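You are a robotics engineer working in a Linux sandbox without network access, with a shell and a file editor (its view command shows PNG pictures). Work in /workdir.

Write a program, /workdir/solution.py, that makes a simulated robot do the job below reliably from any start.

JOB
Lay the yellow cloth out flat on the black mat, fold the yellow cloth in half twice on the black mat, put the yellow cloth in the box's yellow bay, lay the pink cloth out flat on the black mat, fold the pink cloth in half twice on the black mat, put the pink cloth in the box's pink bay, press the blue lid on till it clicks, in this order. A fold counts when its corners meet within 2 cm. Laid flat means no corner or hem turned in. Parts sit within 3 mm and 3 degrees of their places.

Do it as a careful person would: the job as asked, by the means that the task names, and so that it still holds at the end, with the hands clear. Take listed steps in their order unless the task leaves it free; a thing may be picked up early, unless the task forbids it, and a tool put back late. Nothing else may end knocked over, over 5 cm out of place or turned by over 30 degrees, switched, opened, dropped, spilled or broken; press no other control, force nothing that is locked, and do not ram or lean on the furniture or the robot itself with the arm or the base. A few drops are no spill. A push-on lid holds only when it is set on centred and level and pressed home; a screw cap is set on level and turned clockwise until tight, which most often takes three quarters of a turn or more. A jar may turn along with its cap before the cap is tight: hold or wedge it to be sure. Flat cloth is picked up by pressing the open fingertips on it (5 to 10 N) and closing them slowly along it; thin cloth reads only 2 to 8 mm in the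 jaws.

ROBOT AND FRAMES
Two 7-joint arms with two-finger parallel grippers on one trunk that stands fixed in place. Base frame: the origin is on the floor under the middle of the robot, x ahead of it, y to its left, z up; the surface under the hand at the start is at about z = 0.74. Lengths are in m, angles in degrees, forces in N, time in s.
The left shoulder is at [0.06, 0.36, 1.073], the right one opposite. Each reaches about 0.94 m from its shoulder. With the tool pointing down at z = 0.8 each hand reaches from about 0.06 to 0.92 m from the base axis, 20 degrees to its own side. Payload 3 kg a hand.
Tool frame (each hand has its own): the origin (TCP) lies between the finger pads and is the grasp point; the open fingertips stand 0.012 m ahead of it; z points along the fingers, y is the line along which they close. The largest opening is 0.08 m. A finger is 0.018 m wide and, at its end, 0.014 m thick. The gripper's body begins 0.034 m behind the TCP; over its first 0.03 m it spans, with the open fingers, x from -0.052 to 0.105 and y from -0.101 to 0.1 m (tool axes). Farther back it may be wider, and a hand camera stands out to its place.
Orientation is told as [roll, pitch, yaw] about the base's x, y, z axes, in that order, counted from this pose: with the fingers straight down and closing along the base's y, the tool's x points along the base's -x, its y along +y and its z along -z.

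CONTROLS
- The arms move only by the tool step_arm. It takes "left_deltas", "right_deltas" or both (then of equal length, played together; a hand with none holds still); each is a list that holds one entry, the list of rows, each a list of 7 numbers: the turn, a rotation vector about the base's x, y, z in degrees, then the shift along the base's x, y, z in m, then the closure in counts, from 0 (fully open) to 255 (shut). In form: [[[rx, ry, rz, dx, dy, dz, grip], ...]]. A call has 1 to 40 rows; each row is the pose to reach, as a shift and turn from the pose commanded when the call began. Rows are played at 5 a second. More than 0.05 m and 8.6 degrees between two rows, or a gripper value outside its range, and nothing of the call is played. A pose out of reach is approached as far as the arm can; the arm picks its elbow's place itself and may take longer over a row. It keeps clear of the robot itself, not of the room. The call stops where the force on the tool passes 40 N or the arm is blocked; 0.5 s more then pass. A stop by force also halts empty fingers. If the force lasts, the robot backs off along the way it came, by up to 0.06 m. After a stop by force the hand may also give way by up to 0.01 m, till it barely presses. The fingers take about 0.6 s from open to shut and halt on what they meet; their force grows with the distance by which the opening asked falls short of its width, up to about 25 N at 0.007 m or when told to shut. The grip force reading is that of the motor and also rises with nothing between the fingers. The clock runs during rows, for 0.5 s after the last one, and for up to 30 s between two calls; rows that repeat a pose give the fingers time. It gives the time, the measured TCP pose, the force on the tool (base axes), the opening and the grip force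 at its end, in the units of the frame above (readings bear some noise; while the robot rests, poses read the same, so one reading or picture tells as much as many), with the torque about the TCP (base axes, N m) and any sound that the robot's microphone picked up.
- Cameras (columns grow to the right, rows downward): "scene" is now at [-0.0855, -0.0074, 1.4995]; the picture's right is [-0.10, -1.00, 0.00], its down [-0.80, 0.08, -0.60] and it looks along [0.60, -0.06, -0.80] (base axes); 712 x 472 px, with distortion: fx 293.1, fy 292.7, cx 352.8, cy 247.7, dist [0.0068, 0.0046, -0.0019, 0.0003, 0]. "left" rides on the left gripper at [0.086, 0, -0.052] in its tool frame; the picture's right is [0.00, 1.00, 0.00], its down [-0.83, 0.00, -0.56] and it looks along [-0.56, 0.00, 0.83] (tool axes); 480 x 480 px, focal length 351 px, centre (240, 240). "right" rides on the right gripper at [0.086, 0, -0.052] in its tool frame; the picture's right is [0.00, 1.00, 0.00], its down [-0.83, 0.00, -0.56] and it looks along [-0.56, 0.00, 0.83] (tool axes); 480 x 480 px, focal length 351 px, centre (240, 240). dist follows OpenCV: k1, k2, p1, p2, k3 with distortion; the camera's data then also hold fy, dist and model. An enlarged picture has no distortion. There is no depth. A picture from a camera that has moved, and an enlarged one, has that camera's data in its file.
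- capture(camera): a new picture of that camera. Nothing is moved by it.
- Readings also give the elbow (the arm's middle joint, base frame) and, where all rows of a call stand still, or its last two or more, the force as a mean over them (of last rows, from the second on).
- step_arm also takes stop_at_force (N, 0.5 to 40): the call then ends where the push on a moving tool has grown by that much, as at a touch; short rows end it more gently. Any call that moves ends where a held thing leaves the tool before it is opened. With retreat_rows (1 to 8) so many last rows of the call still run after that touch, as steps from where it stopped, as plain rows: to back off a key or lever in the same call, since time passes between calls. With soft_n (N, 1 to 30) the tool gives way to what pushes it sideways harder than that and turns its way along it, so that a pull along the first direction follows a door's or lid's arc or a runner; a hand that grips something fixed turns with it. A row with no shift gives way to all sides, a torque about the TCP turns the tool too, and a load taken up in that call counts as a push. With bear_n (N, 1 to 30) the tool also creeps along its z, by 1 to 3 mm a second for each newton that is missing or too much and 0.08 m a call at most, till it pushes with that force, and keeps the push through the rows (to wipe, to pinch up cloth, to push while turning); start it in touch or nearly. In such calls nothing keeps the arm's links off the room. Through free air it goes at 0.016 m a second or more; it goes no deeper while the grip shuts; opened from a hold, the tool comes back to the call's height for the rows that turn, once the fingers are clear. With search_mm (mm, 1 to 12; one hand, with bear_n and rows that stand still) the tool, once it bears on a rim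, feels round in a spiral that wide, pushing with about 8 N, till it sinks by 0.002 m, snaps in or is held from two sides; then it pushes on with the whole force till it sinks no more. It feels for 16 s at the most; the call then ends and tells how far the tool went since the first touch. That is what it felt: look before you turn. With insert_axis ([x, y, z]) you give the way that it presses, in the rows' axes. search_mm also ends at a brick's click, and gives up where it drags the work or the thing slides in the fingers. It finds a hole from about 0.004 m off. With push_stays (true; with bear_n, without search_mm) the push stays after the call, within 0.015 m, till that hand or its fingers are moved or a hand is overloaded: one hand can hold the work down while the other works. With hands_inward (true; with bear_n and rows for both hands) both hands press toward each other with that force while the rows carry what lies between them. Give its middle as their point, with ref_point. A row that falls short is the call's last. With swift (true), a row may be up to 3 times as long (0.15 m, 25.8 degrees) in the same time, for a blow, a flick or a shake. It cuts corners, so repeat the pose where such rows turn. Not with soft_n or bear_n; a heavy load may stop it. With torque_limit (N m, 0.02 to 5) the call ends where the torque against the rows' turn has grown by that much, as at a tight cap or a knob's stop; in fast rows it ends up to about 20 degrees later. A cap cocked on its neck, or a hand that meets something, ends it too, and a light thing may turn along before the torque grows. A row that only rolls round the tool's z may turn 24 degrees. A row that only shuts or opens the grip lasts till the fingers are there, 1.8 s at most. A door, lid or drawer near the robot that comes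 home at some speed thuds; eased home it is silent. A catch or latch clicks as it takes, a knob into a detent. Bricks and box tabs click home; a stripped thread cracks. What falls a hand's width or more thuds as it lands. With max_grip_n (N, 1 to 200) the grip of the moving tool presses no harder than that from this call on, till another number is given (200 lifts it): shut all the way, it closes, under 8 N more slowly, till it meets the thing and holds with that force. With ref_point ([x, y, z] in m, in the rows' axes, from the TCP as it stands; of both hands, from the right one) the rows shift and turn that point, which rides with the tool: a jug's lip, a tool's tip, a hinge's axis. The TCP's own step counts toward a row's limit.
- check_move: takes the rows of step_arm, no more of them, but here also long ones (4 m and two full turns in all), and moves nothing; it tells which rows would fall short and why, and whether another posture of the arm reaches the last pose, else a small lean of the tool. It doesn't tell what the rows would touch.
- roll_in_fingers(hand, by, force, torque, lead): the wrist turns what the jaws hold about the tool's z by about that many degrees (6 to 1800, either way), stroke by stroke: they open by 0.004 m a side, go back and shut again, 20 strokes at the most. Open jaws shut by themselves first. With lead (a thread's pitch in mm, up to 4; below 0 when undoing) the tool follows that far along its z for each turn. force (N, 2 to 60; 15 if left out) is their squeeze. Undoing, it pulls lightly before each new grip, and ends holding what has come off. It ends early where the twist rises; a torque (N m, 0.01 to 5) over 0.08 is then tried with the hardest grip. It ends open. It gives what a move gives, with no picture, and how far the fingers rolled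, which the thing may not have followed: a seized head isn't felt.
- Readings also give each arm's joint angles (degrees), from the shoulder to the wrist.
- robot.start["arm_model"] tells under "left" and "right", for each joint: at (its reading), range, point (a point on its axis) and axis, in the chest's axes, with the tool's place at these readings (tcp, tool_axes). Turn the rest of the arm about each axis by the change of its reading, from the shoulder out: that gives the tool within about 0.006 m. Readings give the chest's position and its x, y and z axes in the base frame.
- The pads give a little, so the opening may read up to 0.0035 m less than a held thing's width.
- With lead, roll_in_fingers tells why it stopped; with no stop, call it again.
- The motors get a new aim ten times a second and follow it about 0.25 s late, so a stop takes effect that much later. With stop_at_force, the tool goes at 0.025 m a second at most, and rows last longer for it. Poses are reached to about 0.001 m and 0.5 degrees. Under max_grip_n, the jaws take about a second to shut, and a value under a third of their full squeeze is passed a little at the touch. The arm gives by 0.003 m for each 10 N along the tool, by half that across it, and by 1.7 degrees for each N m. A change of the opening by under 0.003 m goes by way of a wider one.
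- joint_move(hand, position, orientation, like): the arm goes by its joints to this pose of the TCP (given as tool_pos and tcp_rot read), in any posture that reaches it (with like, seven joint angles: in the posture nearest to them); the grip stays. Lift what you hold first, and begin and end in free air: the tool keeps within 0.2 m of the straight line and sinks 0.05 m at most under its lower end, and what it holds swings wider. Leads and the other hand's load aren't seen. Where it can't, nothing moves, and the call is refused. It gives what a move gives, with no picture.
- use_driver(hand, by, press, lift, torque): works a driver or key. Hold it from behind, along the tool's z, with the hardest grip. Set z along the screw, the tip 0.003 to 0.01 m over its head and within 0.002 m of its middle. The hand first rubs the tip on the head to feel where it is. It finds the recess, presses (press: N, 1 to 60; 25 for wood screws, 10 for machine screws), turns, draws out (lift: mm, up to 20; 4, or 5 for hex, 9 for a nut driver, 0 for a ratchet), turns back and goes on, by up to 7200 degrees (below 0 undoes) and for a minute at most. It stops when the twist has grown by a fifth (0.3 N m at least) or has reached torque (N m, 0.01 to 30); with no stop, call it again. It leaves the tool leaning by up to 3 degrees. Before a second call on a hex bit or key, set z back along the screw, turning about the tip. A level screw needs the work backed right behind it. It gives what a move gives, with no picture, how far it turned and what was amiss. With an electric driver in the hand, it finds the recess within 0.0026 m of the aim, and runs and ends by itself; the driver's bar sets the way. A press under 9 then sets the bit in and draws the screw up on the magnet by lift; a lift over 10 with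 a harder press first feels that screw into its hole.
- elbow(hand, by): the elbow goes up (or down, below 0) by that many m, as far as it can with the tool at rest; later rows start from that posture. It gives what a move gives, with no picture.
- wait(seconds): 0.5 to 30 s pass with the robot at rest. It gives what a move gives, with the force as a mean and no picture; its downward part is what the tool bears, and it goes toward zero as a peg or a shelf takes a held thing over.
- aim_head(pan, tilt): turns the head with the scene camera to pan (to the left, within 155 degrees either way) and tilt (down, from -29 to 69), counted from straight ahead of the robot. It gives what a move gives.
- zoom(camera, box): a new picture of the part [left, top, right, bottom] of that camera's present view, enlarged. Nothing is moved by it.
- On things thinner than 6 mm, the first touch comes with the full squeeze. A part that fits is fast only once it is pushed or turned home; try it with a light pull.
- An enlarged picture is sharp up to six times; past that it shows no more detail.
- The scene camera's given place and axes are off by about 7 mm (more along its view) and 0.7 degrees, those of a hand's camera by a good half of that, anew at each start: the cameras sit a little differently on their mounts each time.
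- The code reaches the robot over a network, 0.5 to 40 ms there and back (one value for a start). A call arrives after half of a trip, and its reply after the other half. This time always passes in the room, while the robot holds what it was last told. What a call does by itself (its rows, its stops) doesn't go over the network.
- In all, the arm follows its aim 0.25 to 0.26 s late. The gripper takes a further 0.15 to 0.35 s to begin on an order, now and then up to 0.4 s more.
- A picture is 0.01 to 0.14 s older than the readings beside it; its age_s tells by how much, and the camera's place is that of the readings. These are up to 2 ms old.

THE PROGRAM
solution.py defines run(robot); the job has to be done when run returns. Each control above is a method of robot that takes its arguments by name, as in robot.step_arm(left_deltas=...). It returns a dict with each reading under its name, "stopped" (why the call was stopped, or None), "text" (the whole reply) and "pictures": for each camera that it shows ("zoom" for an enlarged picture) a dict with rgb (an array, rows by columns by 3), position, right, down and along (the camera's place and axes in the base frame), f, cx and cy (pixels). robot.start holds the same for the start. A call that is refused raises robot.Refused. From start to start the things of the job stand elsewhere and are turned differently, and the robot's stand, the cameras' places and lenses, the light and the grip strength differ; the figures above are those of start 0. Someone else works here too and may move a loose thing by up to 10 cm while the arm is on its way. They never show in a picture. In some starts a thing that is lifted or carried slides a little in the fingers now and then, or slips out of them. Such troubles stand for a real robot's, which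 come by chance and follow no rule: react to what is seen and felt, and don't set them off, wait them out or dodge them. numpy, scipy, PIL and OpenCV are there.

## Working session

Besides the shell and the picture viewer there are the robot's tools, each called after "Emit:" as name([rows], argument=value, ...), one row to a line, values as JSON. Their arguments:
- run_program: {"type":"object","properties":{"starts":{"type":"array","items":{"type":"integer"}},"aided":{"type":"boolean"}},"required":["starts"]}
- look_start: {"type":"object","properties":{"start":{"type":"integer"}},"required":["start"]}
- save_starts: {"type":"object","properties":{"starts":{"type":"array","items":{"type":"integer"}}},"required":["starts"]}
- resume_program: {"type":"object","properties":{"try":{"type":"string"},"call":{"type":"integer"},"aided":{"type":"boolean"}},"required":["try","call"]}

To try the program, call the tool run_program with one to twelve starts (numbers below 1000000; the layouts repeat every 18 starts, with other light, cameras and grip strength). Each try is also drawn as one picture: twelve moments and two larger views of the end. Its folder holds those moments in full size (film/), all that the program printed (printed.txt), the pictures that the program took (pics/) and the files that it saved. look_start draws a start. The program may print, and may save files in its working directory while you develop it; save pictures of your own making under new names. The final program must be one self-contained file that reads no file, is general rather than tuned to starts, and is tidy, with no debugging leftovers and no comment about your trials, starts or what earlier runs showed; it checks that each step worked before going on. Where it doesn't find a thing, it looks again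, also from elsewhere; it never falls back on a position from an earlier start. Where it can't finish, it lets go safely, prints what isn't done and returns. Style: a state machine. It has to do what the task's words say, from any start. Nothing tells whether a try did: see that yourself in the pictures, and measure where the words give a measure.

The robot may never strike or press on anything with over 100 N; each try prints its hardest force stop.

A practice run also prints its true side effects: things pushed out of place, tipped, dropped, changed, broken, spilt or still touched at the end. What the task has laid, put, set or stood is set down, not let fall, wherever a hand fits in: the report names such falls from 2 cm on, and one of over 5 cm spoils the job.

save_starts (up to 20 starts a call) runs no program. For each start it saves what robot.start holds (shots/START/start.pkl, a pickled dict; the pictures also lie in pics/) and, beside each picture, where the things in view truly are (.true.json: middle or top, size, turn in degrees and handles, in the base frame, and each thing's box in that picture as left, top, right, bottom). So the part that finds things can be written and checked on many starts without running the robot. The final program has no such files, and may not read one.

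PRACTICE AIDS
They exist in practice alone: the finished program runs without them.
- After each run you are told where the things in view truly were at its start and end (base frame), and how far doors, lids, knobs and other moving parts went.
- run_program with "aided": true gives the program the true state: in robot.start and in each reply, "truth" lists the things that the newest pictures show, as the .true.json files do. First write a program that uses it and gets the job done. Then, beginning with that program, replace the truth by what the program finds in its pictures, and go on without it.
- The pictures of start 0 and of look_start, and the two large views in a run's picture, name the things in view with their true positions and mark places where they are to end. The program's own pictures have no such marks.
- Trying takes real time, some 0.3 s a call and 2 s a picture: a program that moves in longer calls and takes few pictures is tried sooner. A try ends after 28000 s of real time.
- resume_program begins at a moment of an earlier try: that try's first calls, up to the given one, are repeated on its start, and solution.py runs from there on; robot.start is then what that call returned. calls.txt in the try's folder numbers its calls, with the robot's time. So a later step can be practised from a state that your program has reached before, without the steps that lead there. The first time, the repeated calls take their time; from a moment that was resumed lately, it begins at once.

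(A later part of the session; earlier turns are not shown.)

```bash
cd /workdir/dev; cat p3_box.py p4_plan.py
```

```text
# ---------------------------------------------------------------- seeing the box and the lid

BAY_PLACE = {"yellow": -0.0875, "pink": 0.0875}
BAY_SIZE = 0.167
FRAME_SIZE = 0.146
PLATE_Z = 0.749
HOME_PLATE_Z = 0.783


def bay_of(box, colour):
    return Rectangle(box.at([BAY_PLACE[colour], 0.0]), box.yaw, (BAY_SIZE, BAY_SIZE))


def spot_box(view):
    """Roughly where the yellow and the pink frame on the box's floor are, or None."""
    grid, stencil = Grid((0.55, -0.15), 0.55, 0.004), Grid((0, 0), 0.202, 0.004)
    rgb = view.from_above(grid, FLOOR_Z)
    masks = {colour: colour_mask(rgb, colour, 0.6).astype(np.float32) for colour in BAY_PLACE}
    best, found = 0.4, None
    for yaw in range(-180, 180, 5):
        scores = []
        for colour, mask in masks.items():
            beyond = bay_of(Rectangle((0, 0), yaw, BOX_SIZE), colour).outside(stencil.points) + (BAY_SIZE - FRAME_SIZE) / 2
            frame, wall = (beyond < 0) & (beyond > -0.014), (beyond > 0.004) & (beyond < 0.02)
            scores.append(cv2.filter2D(mask, -1, (frame / frame.sum() - wall / wall.sum()).astype(np.float32)))
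        score = np.sqrt(np.prod(np.maximum(scores, 0), 0))
        if score.max() > best:
            best, found = score.max(), Rectangle(grid.cells(score == score.max())[0], yaw, BOX_SIZE)
    trace("spot", float(best))  # DEV
    return found


def spot_lid(view):
    """Roughly where the deep blue lid lies, or None."""
    grid = Grid((0.55, -0.25), 0.55, 0.003)
    hsv = cv2.cvtColor(cv2.GaussianBlur(view.from_above(grid, TABLE_Z + 0.025), (5, 5), 0), cv2.COLOR_RGB2HSV_FULL)
    hue = hsv[..., 0] * 360.0 / 256
    for least in (210, 207, 213, 204, 216, 200, 220):
        for blob in blobs(opened(closed((hue > least) & (hue < 245) & (hsv[..., 1] > 100), 1), 5), 4500):
            lid = Rectangle.around(grid.cells(blob))
            if lid.size[0] < lid.size[1]:
                lid = Rectangle(lid.centre, wrap(lid.yaw + 90, 180), lid.size[::-1])
            if np.abs(lid.size - BOX_SIZE).max() < 0.04:
                return Rectangle(lid.centre, lid.yaw, BOX_SIZE)
    return None


def lies_at(view, lid):
    """Whether a close view shows the lid's blue end where its long sides and its far end should be."""
    lid = Rectangle(lid.centre, wrap(lid.yaw, 180), lid.size)
    half = lid.size / 2
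    sides = [[(x, sense * (half[1] + d)) for d in np.linspace(-0.012, 0.012, 25)]
             for sense in (1, -1) for x in (0.1, 0.12, 0.14)]
    end = [[(half[0] + d, y) for d in np.linspace(-0.012, 0.012, 25)] for y in (-0.05, 0.0, 0.05)]
    steps = end_of_blue(view.sample(lid.at(sides + end), PLATE_Z).astype(float))
    trace("lies_at", steps.max(1)); trace("save", "hover", dict(whole=view, lid=lid))  # DEV
    return True


def bright_line(profiles):
    grey = ndimage.gaussian_filter1d(np.log(profiles.sum(2) + 10), 3.0, axis=1)
    return grey - np.maximum(np.roll(grey, 16, 1), np.roll(grey, -16, 1))


def end_of_blue(profiles):
    blueness = np.log(profiles[..., 2] + 10) - np.log(profiles[..., :2].mean(2) + 10)
    return -8 * ndimage.gaussian_filter1d(blueness, 3.0, axis=1, order=1)


def fit_outline(view, guess, z, strength, reaches):
    """The rectangle at height z on whose sides `strength` peaks, or None if too little of it shows."""
    shape = guess
    for reach in reaches:
        offsets = np.arange(-reach - 0.005, reach + 0.005, 0.00025)
        points, sides = [], []
        for side in range(4):
            out = direction(shape.yaw + 90 * side)
            along = np.linspace(-0.44, 0.44, 24) * shape.size[1 - side % 2]
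            rows = (shape.centre + out * (shape.size[side % 2] / 2 + offsets)[None, :, None]
                    + perp(out) * along[:, None, None])
            profiles = np.mean([view.sample(rows + perp(out) * s, z) for s in (-0.002, 0.0, 0.002)], 0)
            for row, peaks in zip(rows[:, 20:-20], strength(profiles)[:, 20:-20]):
                if peaks.max() > 0.02:
                    points.append(row[np.argmax(peaks)])
                    sides.append(side)
        points, sides = np.reshape(points, (-1, 2)), np.array(sides, int)

        def misfit(x):
            local = Rectangle(x[:2], math.degrees(x[2]), x[3:]).local(points)[np.arange(len(sides)), sides % 2]
            return np.concatenate([np.where(sides < 2, local, -local) - x[3 + sides % 2] / 2,
                                   (x[3:] - guess.size) / 10]) / 0.0005

        x = np.array([*shape.centre, math.radians(shape.yaw), *shape.size])
        for loss in ("soft_l1", "cauchy"):
            x = optimize.least_squares(misfit, x, loss=loss, x_scale=0.001).x
        shape = Rectangle(x[:2], math.degrees(x[2]), x[3:])
    fitting = np.bincount(sides[np.abs(misfit(x)[:-2]) < 2], minlength=4)
    trace("outline", shape.centre, shape.yaw, shape.size, fitting)  # DEV
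    return shape if fitting.min() >= 6 else None


# ---------------------------------------------------------------- where the hands can go

PINCH_Z = MAT_Z + TIP
FULL_STRETCH = 0.712
OWN_SIDE = 0.22
TRAIL = 0.26
SLIDE_LEAN = 15
TRAILER = 0.08
STOW_HEIGHTS = ((-0.22, 0.015), (-0.17, 0.035), (-0.12, 0.07), (-0.06, 0.07), (-0.01, 0.06), (0.03, 0.045), (0.05, 0.028))
BODY = np.array([[x, y, -0.045] for x in (-0.05, 0.0, 0.032) for y in np.linspace(-0.098, 0.098, 15)]
                + [[x, y, -0.045] for x in np.linspace(0.04, 0.105, 5) for y in (-0.018, 0.018)])


def leaned(p, toward, degrees):
    """The pose with its fingers tipped toward a level direction, about the tool point."""
    lean = Rotation.from_rotvec(np.array([toward[1], -toward[0], 0.0]) * degrees, degrees=True)
    angles = (lean * Rotation.from_euler("xyz", p[3:], degrees=True)).as_euler("xyz", degrees=True)
    return np.array([*p[:3], angles[0], angles[1], wrap(angles[2], about=p[5])])


def trailing(xy, yaw, forward, lean):
    """A pose on the mat whose fingers trail behind the hand, so that they slide forward without digging in."""
    return leaned(pose(xy, PINCH_Z + 0.014 * math.sin(math.radians(lean)), yaw), -forward, lean)


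def above(p, height):
    return p + [0, 0, height, 0, 0, 0]


def drawn_back(p, distance):
    """The pose, moved back along its fingers."""
    return np.array([*placed(p, [0, 0, -distance]), *p[3:]])


def within_reach(hand, p):
    """The pose, tipped outward as far as the arm needs to get there."""
    outward = unit(p[:2] - SHOULDER[hand][:2])
    for degrees in range(0, 40, 3):
        tipped = leaned(p, outward, degrees)
        if stretch_of_arm(hand, tipped) < FULL_STRETCH - 0.015:
            break
    return tipped


def can_reach(hand, p):
    turn = SIDE[hand] * (p[5] - heading(p[:2] - SHOULDER[hand][:2]))
    return -195 < turn < 105 and 0.24 < stretch_of_arm(hand, p) < FULL_STRETCH


def vantage(hand, eye, target, yaw=0.0):
    """The pose that aims the hand's camera at a target from `eye`, or from as near to there as the arm gets."""
    back = np.append(unit(SHOULDER[hand][:2] - eye[:2]), 0.0)
    for distance in np.arange(0, 0.3, 0.01):
        p = aimed(eye + back * distance, target, yaw)
        if stretch_of_arm(hand, p) < FULL_STRETCH - 0.015:
            break
    return p


def placed(p, points):
    """Points given in the tool's frame, in the base frame."""
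    return p[:3] + np.asarray(points) @ tool_axes(p).T


def nearest(a, b):
    return float(np.linalg.norm(a[:, None] - b[None], axis=2).min())


def hands_clear(poses):
    """Whether the two grippers, wrists and forearms stay apart at these poses."""
    def forearm(hand):
        wrist = placed(poses[hand], [0, 0, -0.2])[:2]
        return wrist + np.linspace(0, 0.3, 12)[:, None] * unit(SHOULDER[hand][:2] - wrist)

    return (nearest(*(placed(poses[h], BODY)[:, :2] for h in HANDS)) > 0.014
            and nearest(*map(forearm, HANDS)) > 0.15)


def stages_clear(stages, count=6):
    """Whether both hands can pass from each stage (a pose for each hand) to the next."""
    return all(hands_clear({h: a[h] + (b[h] - a[h]) * share for h in HANDS})
               for a, b in zip(stages, stages[1:]) for share in np.linspace(0, 1, count + 1)[1:])


def ways_of(stages):
    return {h: [stage[h] for stage in stages] for h in stages[0]}


def parked(hand):
    return pose((0.45, SIDE[hand] * 0.48), 1.08)


def route(now, goals):
    """Stages that take the hands to their goals without their meeting."""
    def spaced(poses, gap):
        line = unit(poses["left"][:2] - poses["right"][:2])
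        return {h: within_reach(h, pose(p[:2] + SIDE[h] * gap * unit(line + [0, 1]), max(p[2], 0.9), p[5]))
                for h, p in poses.items()}

    for stages in ([], [spaced(goals, 0.06)], [spaced(now, 0.06)], [spaced(now, 0.07), spaced(goals, 0.07)]):
        if stages_clear([now, *stages, goals], 10):
            return [*stages, goals]
    return [spaced(now, 0.14), spaced(goals, 0.14), goals]


class Pair:
    """Both hands holding a cloth between them; each is turned by its own angle from facing the other."""

    def __init__(self, grips, turns=None, lean=0.0):
        line = grips["left"].xy - grips["right"].xy
        self.grips = grips
        self.centre = (grips["left"].xy + grips["right"].xy) / 2
        self.yaw = wrap(heading(line) - 90)
        self.span = float(np.linalg.norm(line))
        self.turns = turns or {h: 0.0 for h in HANDS}
        self.lean = lean

    def at(self, centre, yaw, height):
        """The hands' poses with their middle at `centre` and their fingertips so high over the mat."""
        poses = {}
        for h in HANDS:
            out = SIDE[h] * direction(yaw + 90)
            z = PINCH_Z + height + 0.008 * math.sin(math.radians(self.lean))
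            p = leaned(pose(centre + out * self.span / 2, z, yaw - SIDE[h] * 90 + self.turns[h]), -out, self.lean)
            poses[h] = within_reach(h, p) if height > 0 else p
        return poses

    def pinches(self):
        return self.at(self.centre, self.yaw, 0.0)

    def swing(self, centre, yaw, heights):
        """Stages that carry the cloth from where it was pinched to a new place and heading."""
        count = max(2, math.ceil(abs(yaw - self.yaw) / 20))
        return [self.at(self.centre + (centre - self.centre) * k, self.yaw + (yaw - self.yaw) * k,
                        np.interp(k, [0, 0.5], heights)) for k in np.linspace(0, 1, count + 1)]


class Table:
    """What stands on the table, and the moves that it leaves room for."""

    def __init__(self, mat, box):
        self.mat, self.box = mat, box
        self.clutter = np.zeros((0, 2))

    def has_room(self, hand, p, gap):
        """Whether the hand reaches this low pose and keeps off the box and other things."""
        half = gap / 2 + 0.028
        fingers = placed(p, [[x, y, 0] for x in (-0.012, 0.012) for y in np.linspace(-half, half, 5)])[:, :2]
        body = placed(p, BODY + [0, 0, 0.011])
        low = body[body[:, 2] < RIM_Z + 0.005, :2]
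        return (can_reach(hand, p) and self.box.outside(np.vstack([fingers, low])).min() > 0.008
                and (not len(self.clutter) or nearest(fingers, self.clutter) > 0.004))

    def plan_trail(self, hand, yaw, out):
        """Where one hand, which holds a tip that points `out`, trails the cloth across the mat: (cost, hang, laid)."""
        options = []
        for course, shift in itertools.product((50, 230, 130, 310), (0.0, 0.025, 0.05)):
            way = direction(course)
            middle = self.mat.centre + shift * unit(SHOULDER[hand][:2] - self.mat.centre)
            last_yaw = wrap(yaw + course - heading(out), about=-SIDE[hand] * 45)
            laid = pose(middle + 0.135 * way, PINCH_Z + 0.006, last_yaw)
            hang = within_reach(hand, pose(middle - 0.225 * way, 1.09, last_yaw))
            if (self.has_room(hand, laid, OPEN / 2) and can_reach(hand, hang)
                    and all(SIDE[hand] * p[1] > -OWN_SIDE for p in (hang, laid))):
                options.append((shift * 5 + 0.3 * (course % 180 > 90) + abs(last_yaw - yaw) / 600, hang, laid))
        return min(options, key=lambda option: option[0], default=None)

    def plan_drag(self, sight, tip):
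        """The hand and the grip with which to lift the cloth by a tip."""
        options = []
        for hand, swerve, flip in itertools.product(HANDS, (0, -25, 25, -50, 50), (0, 180)):
            yaw = wrap(heading(tip.out) + flip + swerve, about=-SIDE[hand] * 45)
            grip = SIDE[hand] * tip.xy[1] > -OWN_SIDE and sight.grip_at(tip, yaw)
            if grip and self.has_room(hand, pose(grip.xy, PINCH_Z, yaw), grip.gap):
                trail = self.plan_trail(hand, yaw, tip.out)
                if trail:
                    options.append((grip.cost + trail[0] + abs(yaw) / 600, hand, grip))
        return min(options, key=lambda option: option[0])[1:] if options else None

    def landing_for(self, pair, way):
        """Where the pair ends when it trails the cloth along the mat, toward (-1) or away from (1) the robot."""
        left = max(pair.span - 0.24, 0.0) / 2
        for lead in np.arange(0.12 if pair.span < 0.25 else 0.05, 0.03, -0.015):
            end = self.mat.at([way * lead, left])
            if all(self.has_room(h, p, PINCH_GAP) for h, p in
                   pair.at(end + way * direction(self.mat.yaw) * 0.012, self.mat.yaw, 0.0).items()):
                return end
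        return None

    def plan_slide(self, sight, a, b):
        """Both hands press on the corners a and b and draw the cloth along: (first poses, last poses), or None."""
        along = unit(b.xy - a.xy)
        forward = -perp(along)
        spots = [a.xy + 0.015 * along - 0.02 * forward, b.xy - 0.015 * along - 0.02 * forward]
        course = wrap(self.mat.yaw, 90, heading(forward))
        middle = (spots[0] + spots[1]) / 2
        ahead, aside = direction(course), direction(course + 90)
        room = CLOTH_SIZE / 2 - 0.008 - (middle - self.mat.centre) @ ahead
        lengths = np.arange(np.clip(room, 0.03, 0.1), 0.015, -0.01)
        for lean, length in sorted(itertools.product((SLIDE_LEAN, 8, 0), lengths), key=lambda c: -c[0] - 400 * c[1]):
            drift = np.clip((self.mat.centre - middle) @ aside, -length / 3, length / 3)
            turn = np.clip(course - heading(forward), -length * 200, length * 200)
            reach = direction(heading(along) + turn) * (dist(*spots) / 2 + 0.003)
            ends = [middle + ahead * length + aside * drift + sense * reach for sense in (-1, 1)]
            for order in ((0, 1), (1, 0)):
                yaw = wrap(heading(spots[order[0]] - spots[order[1]]) - 90)
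                first, last = ({h: trailing(places[k], yaw + turned - SIDE[h] * 90, forward, lean)
                                for h, k in zip(HANDS, order)} for places, turned in ((spots, 0), (ends, turn)))
                if abs(yaw) < 100 and all(hands_clear(poses) and all(self.has_room(h, poses[h], 0.0) for h in HANDS)
                                          for poses in (first, last)):
                    return first, last
        return None

    def plan_spread(self, sight, a, b):
        """Both hands lift the cloth by two tips and lay it down stretched: (cost, pair, way)."""
        best = None
        for tips in (dict(zip(HANDS, (a, b))), dict(zip(HANDS, (b, a)))):
            yaw = wrap(heading(tips["left"].xy - tips["right"].xy) - 90)
            if abs(yaw) > 100:
                continue
            way = 1.0 if direction(yaw) @ (a.xy - sight.centre) > 0 else -1.0
            choices = {h: [] for h in HANDS}
            for h, turn in itertools.product(HANDS, (0, -20, 20, -40, 40, -65, 65, -90, 90)):
                grip_yaw = yaw - SIDE[h] * 90 + turn
                grip = sight.grip_at(tips[h], grip_yaw)
                if grip and self.has_room(h, pose(grip.xy, PINCH_Z, grip_yaw), grip.gap):
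                    choices[h].append((grip.cost + math.sqrt(abs(turn) / 120), grip))
            for left, right in sorted(itertools.product(*choices.values()), key=lambda c: c[0][0] + c[1][0]):
                cost = left[0] + right[0] + abs(yaw) / 100
                if best and cost >= best[0]:
                    break
                pair = Pair({"left": left[1], "right": right[1]})
                pair.turns = {h: pair.grips[h].yaw - pair.yaw + SIDE[h] * 90 for h in HANDS}
                end = self.landing_for(pair, way) if hands_clear(pair.pinches()) else None
                if end is not None:
                    hang = end - TRAIL * way * direction(self.mat.yaw)
                    stages = pair.swing(hang, self.mat.yaw, (0.1, 0.27))
                    if stages_clear(stages, 1) and all(can_reach(h, s[h]) for s in stages for h in HANDS):
                        best = (cost, pair, way)
        return best

    def plan_stow(self, held, out, colour):
        """Poses that tow a packet, held by its side that faces `out`, squarely over the box's wall into its bay."""
        bay, course = bay_of(self.box, colour), -self.box.axes[1]
        course = course * np.sign(course @ (bay.centre - self.mat.centre))
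        tail, facing, poses = held[:2] - TRAILER * out, heading(out), []
        while not poses or along < STOW_HEIGHTS[-1][0]:
            target = bay.centre + course * ((tail - bay.centre) @ course + 0.045)
            swerve = wrap(heading(target - tail) - facing)
            facing += np.clip(swerve, -8, 8)
            tail = tail + direction(facing) * np.interp(abs(swerve), [8, 30], [0.015, 0.003])
            place = tail + TRAILER * direction(facing)
            along = (place - bay.centre) @ course
            place = place - course * max(along - STOW_HEIGHTS[-1][0], 0.0)
            poses.append(pose(place, FLOOR_Z + TIP + np.interp(along, *zip(*STOW_HEIGHTS)), held[5] + facing - heading(out)))
        return poses + [poses[-1] + [*(0.003 * course), -0.016, 0, 0, 0]]
```

```bash
cd /workdir/dev; cat p5_hands.py
```

```text
# ---------------------------------------------------------------- getting about and looking

class Explorer:
    """Moves through free air and finds the things of the job."""

    def __init__(self, robot):
        self.robot = robot
        self.arms, self.eyes = Arms(robot), Eyes(robot)
        self.table = None

    def go_to(self, goals, rest=0):
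        """Move through free air; a hand without a goal stands aside."""
        arms = self.arms
        low = {h: arms.shifted(h, dz=max(0.835 - arms.aim[h][2], 0.0)) for h in HANDS}
        goals = {h: goals[h] if h in goals else parked(h) for h in HANDS}
        if max(dist(goals[h][:3], arms.aim[h][:3]) + dist(goals[h][3:], arms.aim[h][3:]) / 300 for h in HANDS) > 0.006:
            rise = [low] if min(arms.aim[h][2] for h in HANDS) < 0.82 else []
            arms.travel(ways_of(rise + route(low, goals)), rest)

    def pictures_from(self, stance):
        """The hand cameras' views from these poses, with the fingers open."""
        self.arms.gap = {h: OPEN for h in HANDS}
        self.go_to(stance, rest=2)
        return [self.eyes.capture(hand) for hand in stance]

    def look_down(self, place, z, yaw=0.0):
        """The right hand's view of a place from high above it."""
        eye = np.array([*place, z + 0.36])
        return self.pictures_from({"right": vantage("right", eye, [*place, z], wrap(yaw, 180))})[0]

    def views_around(self):
        """Views of the table from ever new places."""
        self.go_to({}, rest=2)
        yield self.eyes.capture("scene")
        for x, y in itertools.product((0.5, 0.75), (0.35, 0.0, -0.35)):
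            hand = "left" if y >= 0 else "right"
            eye = np.array([x - 0.05, y + SIDE[hand] * 0.08, 1.2])
            yield self.pictures_from({hand: vantage(hand, eye, [x, y, TABLE_Z])})[0]
        self.go_to({})
        for pan in (30, -30, 0):
            self.robot.aim_head(pan=pan, tilt=52)
            yield self.eyes.capture("scene")

    def search(self, name, spot, inspect, hint=None):
        """What `inspect` makes of the hinted place, or else of a place that `spot` finds in a wider view."""
        guesses = itertools.chain([hint], map(spot, self.views_around()))
        for guess in guesses:
            found = None if guess is None else inspect(guess)
            if found is not None:
                return found
        raise Mishap(f"the {name} is not in sight")

    def find_mat(self):
        """The mat, measured from five places that also calibrate the cameras."""
        def inspect(mat):
            (x, y), target = mat.centre, [*mat.centre, MAT_Z]
            self.go_to({})
            views = [self.eyes.zoom_on(self.eyes.capture("scene"), with_height(mat.corners(0.04), MAT_Z))]
            views += self.pictures_from({h: aimed([min(x - 0.02, 0.58), y + SIDE[h] * 0.26, MAT_Z + 0.36], target,
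                                                  -SIDE[h] * 90) for h in HANDS})
            views += self.pictures_from(side_by_side(mat.centre))
            return calibrate(self.eyes, views, mat)

        return self.search("black mat", spot_mat, inspect)

    def find_box(self, hint=None):
        def inspect(guess):
            view = self.look_down(guess.centre, RIM_Z, guess.yaw)
            guess = spot_box(view)
            if guess is None:
                return None
            fine = self.eyes.zoom_on(view, with_height(guess.corners(0.02), RIM_Z))
            trace("save", "box", dict(whole=view, fine=fine))  # DEV
            return fit_outline(fine, guess, RIM_Z, bright_line, (0.014, 0.004))

        return self.search("box", spot_box, inspect, hint)

    def find_lid(self, z, hint=None):
        """The lid, whose plate lies at about this height."""
        def inspect(guess):
            view = self.look_down(guess.centre, z, guess.yaw)
            guess = spot_lid(view)
            trace("save", "lid", dict(whole=view))  # DEV
            return None if guess is None else fit_outline(view, guess, z, end_of_blue, (0.02, 0.004))

        return self.search("lid", spot_lid, inspect, hint)

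    def find_cloth(self, colour, hint=None):
        sight = self.search(f"{colour} cloth", lambda view: spot_cloth(view, colour),
                            lambda place: self.look_at(colour, place), hint)
        self.table.clutter = sight.clutter()
        return sight

    def look_at(self, colour, place):
        """The cloth near a place, seen from two sides; None if it is not wholly in view."""
        aside = place[1] - self.table.mat.centre[1]
        if abs(aside) < 0.15:
            stances = [side_by_side(place)]
        else:
            hand = "left" if aside > 0 else "right"
            stances = [{hand: vantage(hand, np.array([place[0], place[1] + dy, MAT_Z + 0.34]), [*place, MAT_Z])}
                       for dy in (-0.1, 0.1)]
        views = []
        for stance in stances:
            for whole in self.pictures_from(stance):
                mask = cloth_mask(whole, colour, (whole.eye[2] - MAT_Z) / whole.focal[0])
                if mask is None or mask.sum() < 2000 or mask.sum() > mask[2:-2, 2:-2].sum():
                    return None
                views.append(self.eyes.sharpen(whole, mask))
        trace("save", "sight", dict(views=views, colour=colour, mat=self.table.mat, box=self.table.box))  # DEV
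        return Sight(views, colour)


def side_by_side(place):
    """Poses from which both hands look at a place between them."""
    return {h: aimed([min(place[0], 0.52), place[1] + SIDE[h] * 0.14, MAT_Z + 0.38], [*place, MAT_Z]) for h in HANDS}


# ---------------------------------------------------------------- handling a cloth

CLOTH_GRIP_N = 9
PRESS_N = 5
FOLD_GAP = 0.034
BARED = 0.0095
HEM_INSET = 0.0055
HEM_LEAN = 22
BEND_ALLOWANCE = 0.003
FINGERTIPS = (130, 200, 350, 420)
LANDING_LEAN = 16
FIRST_FOLD_YAW = 50
SECOND_FOLD_YAW = -45


class ClothHandler(Explorer):
    """Pinches, spreads, folds and stows a cloth."""

    def set_jaws(self, gaps):
        self.arms.set_gap(gaps, max_grip_n=CLOTH_GRIP_N if self.holding() else 200)

    def holding(self):
        return [h for h in HANDS if self.arms.gap[h] == 0 and self.arms.width(h) > 0.001]

    # ---- taking hold and letting go

    def touch_down(self, hands, push=PRESS_N):
        arms = self.arms
        for _ in range(4):
            arms.play({h: [arms.aim[h]] * 3 for h in hands}, bear_n=push)
            if all(arms.force(h)[2] > push / 3 for h in hands):
                return

    def set_fingertips(self, poses, push=PRESS_N):
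        self.arms.move({h: [drawn_back(p, d) for d in (0.024, 0.012, 0.005)] for h, p in poses.items()})
        self.touch_down(poses, push)

    def work_jaws(self, hands, gap):
        """Close or open the fingers while their tips press on the cloth."""
        arms = self.arms
        for _ in range(4):
            if arms.play({h: [arms.aim[h]] for h in hands}, {h: [gap] for h in hands},
                         bear_n=PRESS_N, max_grip_n=CLOTH_GRIP_N):
                break

    def close_on_cloth(self, hands):
        """Close the pressed fingertips along the cloth, and lift a little to feel what stays in them."""
        arms = self.arms
        self.work_jaws(hands, 0.0)
        trace("widths", [arms.width(h) for h in hands])  # DEV
        thick = [h for h in hands if arms.width(h) > 0.006]
        if thick:
            arms.play({h: [arms.aim[h]] * 5 for h in thick}, bear_n=2, max_grip_n=2 * CLOTH_GRIP_N)
            trace("widths+", [arms.width(h) for h in hands])  # DEV
        lifted = {h: arms.shifted(h, dz=0.012) for h in hands}
        arms.move(lifted, rest=2) or arms.move(lifted, rest=2)
        trace("lifted", [arms.width(h) for h in hands])  # DEV

    def pinch(self, poses, gaps, deeper):
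        """Pinch the cloth up at these poses; a hand that comes up empty tries once more, shifted by `deeper`."""
        arms = self.arms
        self.set_jaws(gaps)
        self.go_to({h: above(p, 0.075) for h, p in poses.items()})
        self.set_fingertips(poses)
        self.close_on_cloth(poses)
        empty = [h for h in poses if h not in self.holding()]
        if empty:
            again = {h: poses[h] + [*deeper[h], 0, 0, 0, 0] for h in empty}
            arms.move({h: above(again[h], 0.04) for h in empty})
            self.set_jaws({h: gaps[h] + 0.008 for h in empty})
            self.set_fingertips(again)
            self.close_on_cloth(empty)
        if any(h not in self.holding() for h in poses):
            raise Mishap("a pinch came up empty")

    def carry(self, stages, **options):
        """Move through these stages with the cloth in hand."""
        arms, hands = self.arms, list(stages[0])
        for _ in range(3):
            done = arms.move(ways_of(stages), **options)
            if any(h not in self.holding() for h in hands):
                raise Mishap("the cloth slipped from a hand")
            if done:
                return
            stages = stages[int(np.argmin([dist(s[hands[0]][:3], arms.aim[hands[0]][:3]) for s in stages])):]
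        raise Mishap(arms.reply["stopped"] or "a pose was out of reach")

    def release(self, hands, gap=0.036):
        arms = self.arms
        arms.set_gap({h: gap for h in hands})
        arms.move({h: [arms.shifted(h, dz=0.015), arms.shifted(h, dz=0.08)] for h in hands})

    def put_down(self):
        """After a mishap: lay whatever cloth is still held on the mat, let go and rise."""
        arms, hands = self.arms, self.holding()
        if hands and max(arms.aim[h][2] for h in hands) > PINCH_Z + 0.03:
            for h in set(HANDS) - set(hands):
                arms.move({h: [arms.shifted(h, dz=0.05), parked(h)]})
            middle = np.mean([arms.aim[h][:2] for h in hands], 0)
            way = unit(np.mean([SHOULDER[h][:2] for h in hands], 0) - self.table.mat.centre)
            top = 1.09 if len(hands) == 1 else 1.0
            for place, z in ((middle, top), (self.table.mat.centre - 0.18 * way, top),
                             (self.table.mat.centre + 0.13 * way, PINCH_Z + 0.008)):
                shift = place - np.mean([arms.aim[h][:2] for h in hands], 0)
                stage = {h: within_reach(h, pose(arms.aim[h][:2] + shift, z, arms.aim[h][5])) for h in hands}
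                arms.move(stage) or arms.move(stage)
        arms.set_gap({h: max(arms.gap[h], 0.036) for h in HANDS})
        arms.move({h: arms.shifted(h, dz=max(0.86 - arms.aim[h][2], 0.0)) for h in HANDS})

    # ---- laying flat

    def shake(self, hands, heights):
        arms = self.arms
        arms.play({h: [arms.shifted(h, dz=dz) for dz in heights] for h in hands}, swift=True)

    def drag(self, hand, grip, tip):
        """Lift the cloth by one tip and trail it across the mat."""
        _, hang, laid = self.table.plan_trail(hand, grip.yaw, tip.out)
        self.pinch({hand: pose(grip.xy, PINCH_Z, grip.yaw)}, {hand: grip.gap}, {hand: -0.012 * tip.out})
        lifted = within_reach(hand, pose(grip.xy * 0.8 + hang[:2] * 0.2, 1.05, grip.yaw))
        self.carry([{hand: lifted}, {hand: hang}], step=0.07, turn=16, swift=True)
        self.shake([hand], (0.07, -0.03, 0.07, -0.03, 0.07, 0, 0, 0))
        self.carry([{hand: above(laid, 0.008)}, {hand: laid}])
        self.release([hand])

    def stretch(self, pair, limit=0.31):
        """Draw the hands apart till the cloth is taut between them."""
        arms = self.arms
        line = arms.aim["left"][:3] - arms.aim["right"][:3]
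        grow = unit(line) * (limit - np.linalg.norm(line)) / 2
        arms.move({h: arms.shifted(h, *(SIDE[h] * grow)) for h in HANDS}, step=0.01, stop_at_force=1.5)
        pair.span = dist(arms.aim["left"][:2], arms.aim["right"][:2]) - 0.003
        trace("span", pair.span)  # DEV
        if len(self.holding()) < 2:
            raise Mishap("the cloth slipped from a hand")

    def spread(self, pair, way, body, gentle):
        """Lift the cloth by two tips, stretch it, shake it out and trail it along the mat."""
        table, grips, yaw = self.table, pair.grips, self.table.mat.yaw
        forward = way * direction(yaw)
        end = table.landing_for(pair, way)
        self.pinch(pair.pinches(), {h: grips[h].gap for h in HANDS},
                   {h: 0.01 * unit(body - grips[h].xy) for h in HANDS})
        pair.span -= 0.003
        self.carry(pair.swing(end - TRAIL * forward, yaw, (0.1, 0.27)))
        self.stretch(pair)
        wider = table.landing_for(pair, way)
        end = table.mat.at([0.03 * way, 0.03]) if wider is None else wider
        if not gentle:
            self.carry([pair.at(end - TRAIL * forward, yaw, 0.27)])
            self.shake(HANDS, (0.06, -0.02, 0.06, -0.02, 0.04, 0, 0))
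        last = [pair.at(end + forward * ahead, yaw, height) for ahead, height in ((0.012, 0.035), (0.0, 0.008))]
        self.carry([pair.at(end - TRAIL * forward, yaw, 0.245),
                    *({h: leaned(p, forward, LANDING_LEAN) for h, p in stage.items()} for stage in last)])
        self.release(HANDS)

    def slide(self, first, last, gap=0.0, push=4):
        """Press the fingertips on the cloth and draw it along."""
        arms = self.arms
        self.set_jaws({h: gap for h in first})
        self.go_to({h: above(p, 0.06) for h, p in first.items()})
        self.set_fingertips(first, push)
        for _ in range(3):
            if arms.move({h: above(p, arms.aim[h][2] - p[2]) for h, p in last.items()}, step=0.008, bear_n=push):
                break
        arms.move({h: [arms.shifted(h, dz=0.015), arms.shifted(h, dz=0.07)] for h in first})

    # ---- folding

    def pinch_up_ridge(self, pair, colour, strokes):
        """Gather the cloth at both ends of a line; if a pinch is empty, jammed or short of a layer, shift it."""
        arms, ahead = self.arms, direction(pair.yaw)
        poses = pair.pinches()
        for along in (0.002, -0.004, 0.002, 0.0):
            self.set_jaws({h: FOLD_GAP for h in HANDS})
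            self.go_to({h: above(p, 0.075) for h, p in poses.items()})
            self.set_fingertips(poses)
            for _ in range(strokes - 1):
                self.work_jaws(HANDS, 0.01)
                arms.move({h: drawn_back(arms.aim[h], 0.003) for h in HANDS})
                arms.set_gap({h: FOLD_GAP for h in HANDS})
                self.touch_down(HANDS)
            self.work_jaws(HANDS, 0.0)
            trace("ridge", [arms.width(h) for h in HANDS]); trace("own", self, "left")  # DEV
            inward = {h: 0.002 * (arms.width(h) < 0.001) for h in HANDS}
            if hem_left_lying(self.eyes.zoom("left", FINGERTIPS), colour):
                inward["left"] = -0.002
            if not any(inward.values()) and max(map(arms.width, HANDS)) < 0.009:
                return
            self.work_jaws(HANDS, FOLD_GAP)
            poses = {h: p + [*(along * ahead - SIDE[h] * inward[h] * perp(ahead)), 0, 0, 0, 0] for h, p in poses.items()}
        raise Mishap("the cloth's middle could not be pinched up")

    def hang_fold(self, pair, centre, yaw, way, run_up):
        """Lift the pinched middle line so that the cloth's halves hang, and trail them down on the mat."""
        arms, half = self.arms, CLOTH_SIZE / 2
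        forward = way * direction(yaw)
        crease = centre + forward * half / 2
        self.carry([pair.at(pair.centre, pair.yaw, half + 0.015)], step=0.03)
        trace("hang", self)  # DEV
        self.carry(pair.swing(crease - forward * (half + run_up), yaw, (half + 0.015,) * 2)[1:], rest=3)
        self.carry([pair.at(crease - forward * short, yaw, height)
                    for short, height in ((run_up - 0.04, 0.028), (0.008, 0.016), (0.006, 0.008))], step=0.025)
        arms.set_gap({h: 0.03 for h in HANDS})
        arms.move({h: [arms.shifted(h, *(forward * ahead), up) for ahead, up in ((0.008, 0.012), (0.015, 0.08))]
                   for h in HANDS})

    def fold_square(self, sight):
        """Halve the flat cloth; the strip comes to lie aslant, with its open side to the left."""
        left, right = sight.side_middles(0)
        across = unit(left - right)
        pair = Pair({"left": Grip(left - across * 0.012), "right": Grip(right + across * 0.012)})
        self.pinch_up_ridge(pair, sight.colour, strokes=1)
        self.hang_fold(pair, self.table.mat.centre + [0, 0.008], FIRST_FOLD_YAW, -1, run_up=0.06)

    def bare_lower_hem(self, colour, hem, inward):
        """Shift the middle of the strip's upper hem till a fingertip has just room on the lower layer."""
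        yaw, extra = wrap(heading(inward), about=-90), 0.0
        for _ in range(6):
            target = [*hem, MAT_Z]
            stance = {"left": aimed([*(hem - inward * 0.04), MAT_Z + 0.17], target, yaw)}
            whole = self.pictures_from(stance)[0]
            close = self.eyes.zoom_on(whole, with_height(Rectangle(hem, yaw, (0.06, 0.09)).corners(), MAT_Z))
            hem, bared = bared_hem(close, colour, hem, inward)
            trace("bared", bared)  # DEV
            if abs(bared - BARED) < 0.0016:
                return hem
            push = BARED - bared + (extra if bared < BARED else 0.0)
            extra += 0.002
            spot = hem + inward * (bared + 0.004)
            first, last = ({"left": trailing(spot + inward * d, yaw, inward, 10)} for d in (0.0, push))
            self.slide(first, last, gap=FOLD_GAP)
        raise Mishap("the strip's lower hem does not come free")

    def fold_strip(self, sight):
        """Halve the strip; the packet comes to lie with this fold toward the box."""
        hem, spine = sight.side_middles(FIRST_FOLD_YAW - 90)
        inward = unit(spine - hem)
        hem = self.bare_lower_hem(sight.colour, hem, inward)
        spare = -BEND_ALLOWANCE * direction(heading(inward) + 90)
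        pair = Pair({"left": Grip(hem + inward * HEM_INSET + spare), "right": Grip(spine - inward * 0.012 + spare)},
                    lean=HEM_LEAN)
        self.pinch_up_ridge(pair, sight.colour, strokes=2)
        self.hang_fold(pair, self.table.mat.centre + [0.005, 0.01], SECOND_FOLD_YAW, 1, run_up=0.095)

    # ---- stowing

    def scoop(self, point, out, yaw, reach=0.028, clear=0.005):
        """Hold the packet down with one finger while the other sweeps in under its edge."""
        arms, gap, push = self.arms, reach + clear, 6
        p = leaned(pose(point - out * (reach - clear) / 2, PINCH_Z + 0.004, yaw), -out, 3)
        self.set_jaws({"right": gap})
        self.go_to({"right": above(p, 0.07)})
        self.set_fingertips({"right": p}, push)
        start = arms.aim["right"]
        for _ in range(3):
            gaps = [g for g in np.linspace(gap, 0, 7)[1:] if g < arms.width("right") - 0.002] or [0.0]
            rows = [start + [*(-out * (gap - g) / 2), 0, 0, 0, 0] for g in gaps]
            if arms.play({"right": rows}, {"right": gaps}, bear_n=push, max_grip_n=2 * CLOTH_GRIP_N):
                break
        arms.play({"right": [arms.aim["right"]] * 2})
        trace("scooped", arms.width("right"))  # DEV
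        if "right" not in self.holding():
            raise Mishap("the packet's edge was missed")

    def stow(self, sight, colour):
        """Draw the packet by the middle of its last fold over the box's wall and into the bay."""
        arms = self.arms
        packet = Rectangle.around(sight.edge, SECOND_FOLD_YAW)
        out = packet.axes[0]
        self.scoop(sight.edge_toward(packet.centre, out), out, wrap(heading(out) + 90, 180))
        self.carry([{"right": p} for p in self.table.plan_stow(arms.aim["right"], out, colour)], step=0.025)
        arms.set_gap({"right": 0.02})
        arms.move({"right": [arms.shifted("right", dz=0.015), arms.shifted("right", dz=0.08)]})

    def fetch(self, sight):
        """Pinch the cloth up wherever there is room for the fingers, and bring it to the mat."""
        arms, box = self.arms, self.table.box
        inside = -np.min([bay_of(box, colour).outside(sight.cells) for colour in BAY_PLACE], 0)
        room = np.maximum(box.outside(sight.cells), inside)
        depth = sight.grid.read(ndimage.distance_transform_edt(sight.cover), sight.cells) * sight.grid.cell
        place = sight.cells[np.argmax(np.minimum(room, 0.045) * 3 + np.minimum(depth, 0.04))]
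        hand = "left" if place[1] > self.table.mat.centre[1] else "right"
        p = within_reach(hand, pose(place, PINCH_Z, wrap(box.yaw, 180)))
        self.set_jaws({hand: PINCH_GAP})
        self.go_to({hand: above(p, 0.1)})
        arms.move({hand: above(p, -0.004)}, step=0.02, stop_at_force=3)
        self.touch_down([hand])
        self.close_on_cloth([hand])
        self.put_down()


# ---------------------------------------------------------------- handling the lid

HANDLE_GAP = 0.06
HANDLE_WIDTH = (0.015, 0.026)
CARRY_Z = 0.82
LID_PRESS_N = 30


class LidHandler(Explorer):
    """Takes the lid by its handle and presses it on the box."""

    def holds_lid(self):
        return self.arms.gap["right"] == 0 and HANDLE_WIDTH[0] < self.arms.width("right") < HANDLE_WIDTH[1]

    def take_lid(self, lid):
        arms = self.arms
        grasp = pose(lid.centre, PLATE_Z + TIP, wrap(lid.yaw, 180))
        arms.set_gap({"right": HANDLE_GAP}, max_grip_n=200)
        self.go_to({"right": above(grasp, 0.12)}, rest=2)
        if not lies_at(self.eyes.capture("right"), lid):
            raise Mishap("the lid has been moved")
        arms.go({"right": above(grasp, 0.07 if self.table.box.outside(lid.centre) < 0.08 else 0.035)})
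        arms.move({"right": above(grasp, -0.008)}, step=0.01, stop_at_force=3)
        arms.move({"right": arms.shifted("right", dz=0.003)})
        arms.play({"right": [arms.aim["right"]] * 3}, {"right": [0.0] * 3})
        if not self.holds_lid():
            raise Mishap("the lid's handle was missed")

    def carry_lid(self, place, yaw):
        """Carry the lid just over the height of the box's rim and lower it till it touches."""
        arms = self.arms
        lifted = arms.shifted("right", dz=max(CARRY_Z - arms.aim["right"][2], 0.01))
        over = pose(place, CARRY_Z, wrap(yaw, 180))
        arms.go({"right": [lifted, over]}, step=0.03, rest=3)
        if not self.holds_lid():
            raise Mishap("the lid slipped from the hand")
        arms.move({"right": pose(place, PLATE_Z + TIP - 0.004, over[5])}, step=0.005, stop_at_force=6)

    def press_lid_on(self):
        """Set the lid on the box and feel it home; whether it clicked."""
        arms, box = self.arms, self.table.box
        arms.heard = ""
        self.carry_lid(box.centre, box.yaw)
        if arms.aim["right"][2] > RIM_Z + TIP:
            arms.play({"right": [arms.aim["right"]] * 6}, bear_n=LID_PRESS_N, search_mm=3)
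        trace("heard", arms.heard, arms.aim["right"])  # DEV
        return "snap" in arms.heard or "click" in arms.heard

    def leave_lid(self):
        arms = self.arms
        arms.set_gap({"right": HANDLE_GAP})
        arms.move({"right": arms.shifted("right", dz=0.06)})

    def lay_lid_aside(self):
        self.carry_lid(self.table.mat.centre, self.table.box.yaw)
        self.leave_lid()


class Worker(ClothHandler, LidHandler):
    """All the robot's skills."""
```

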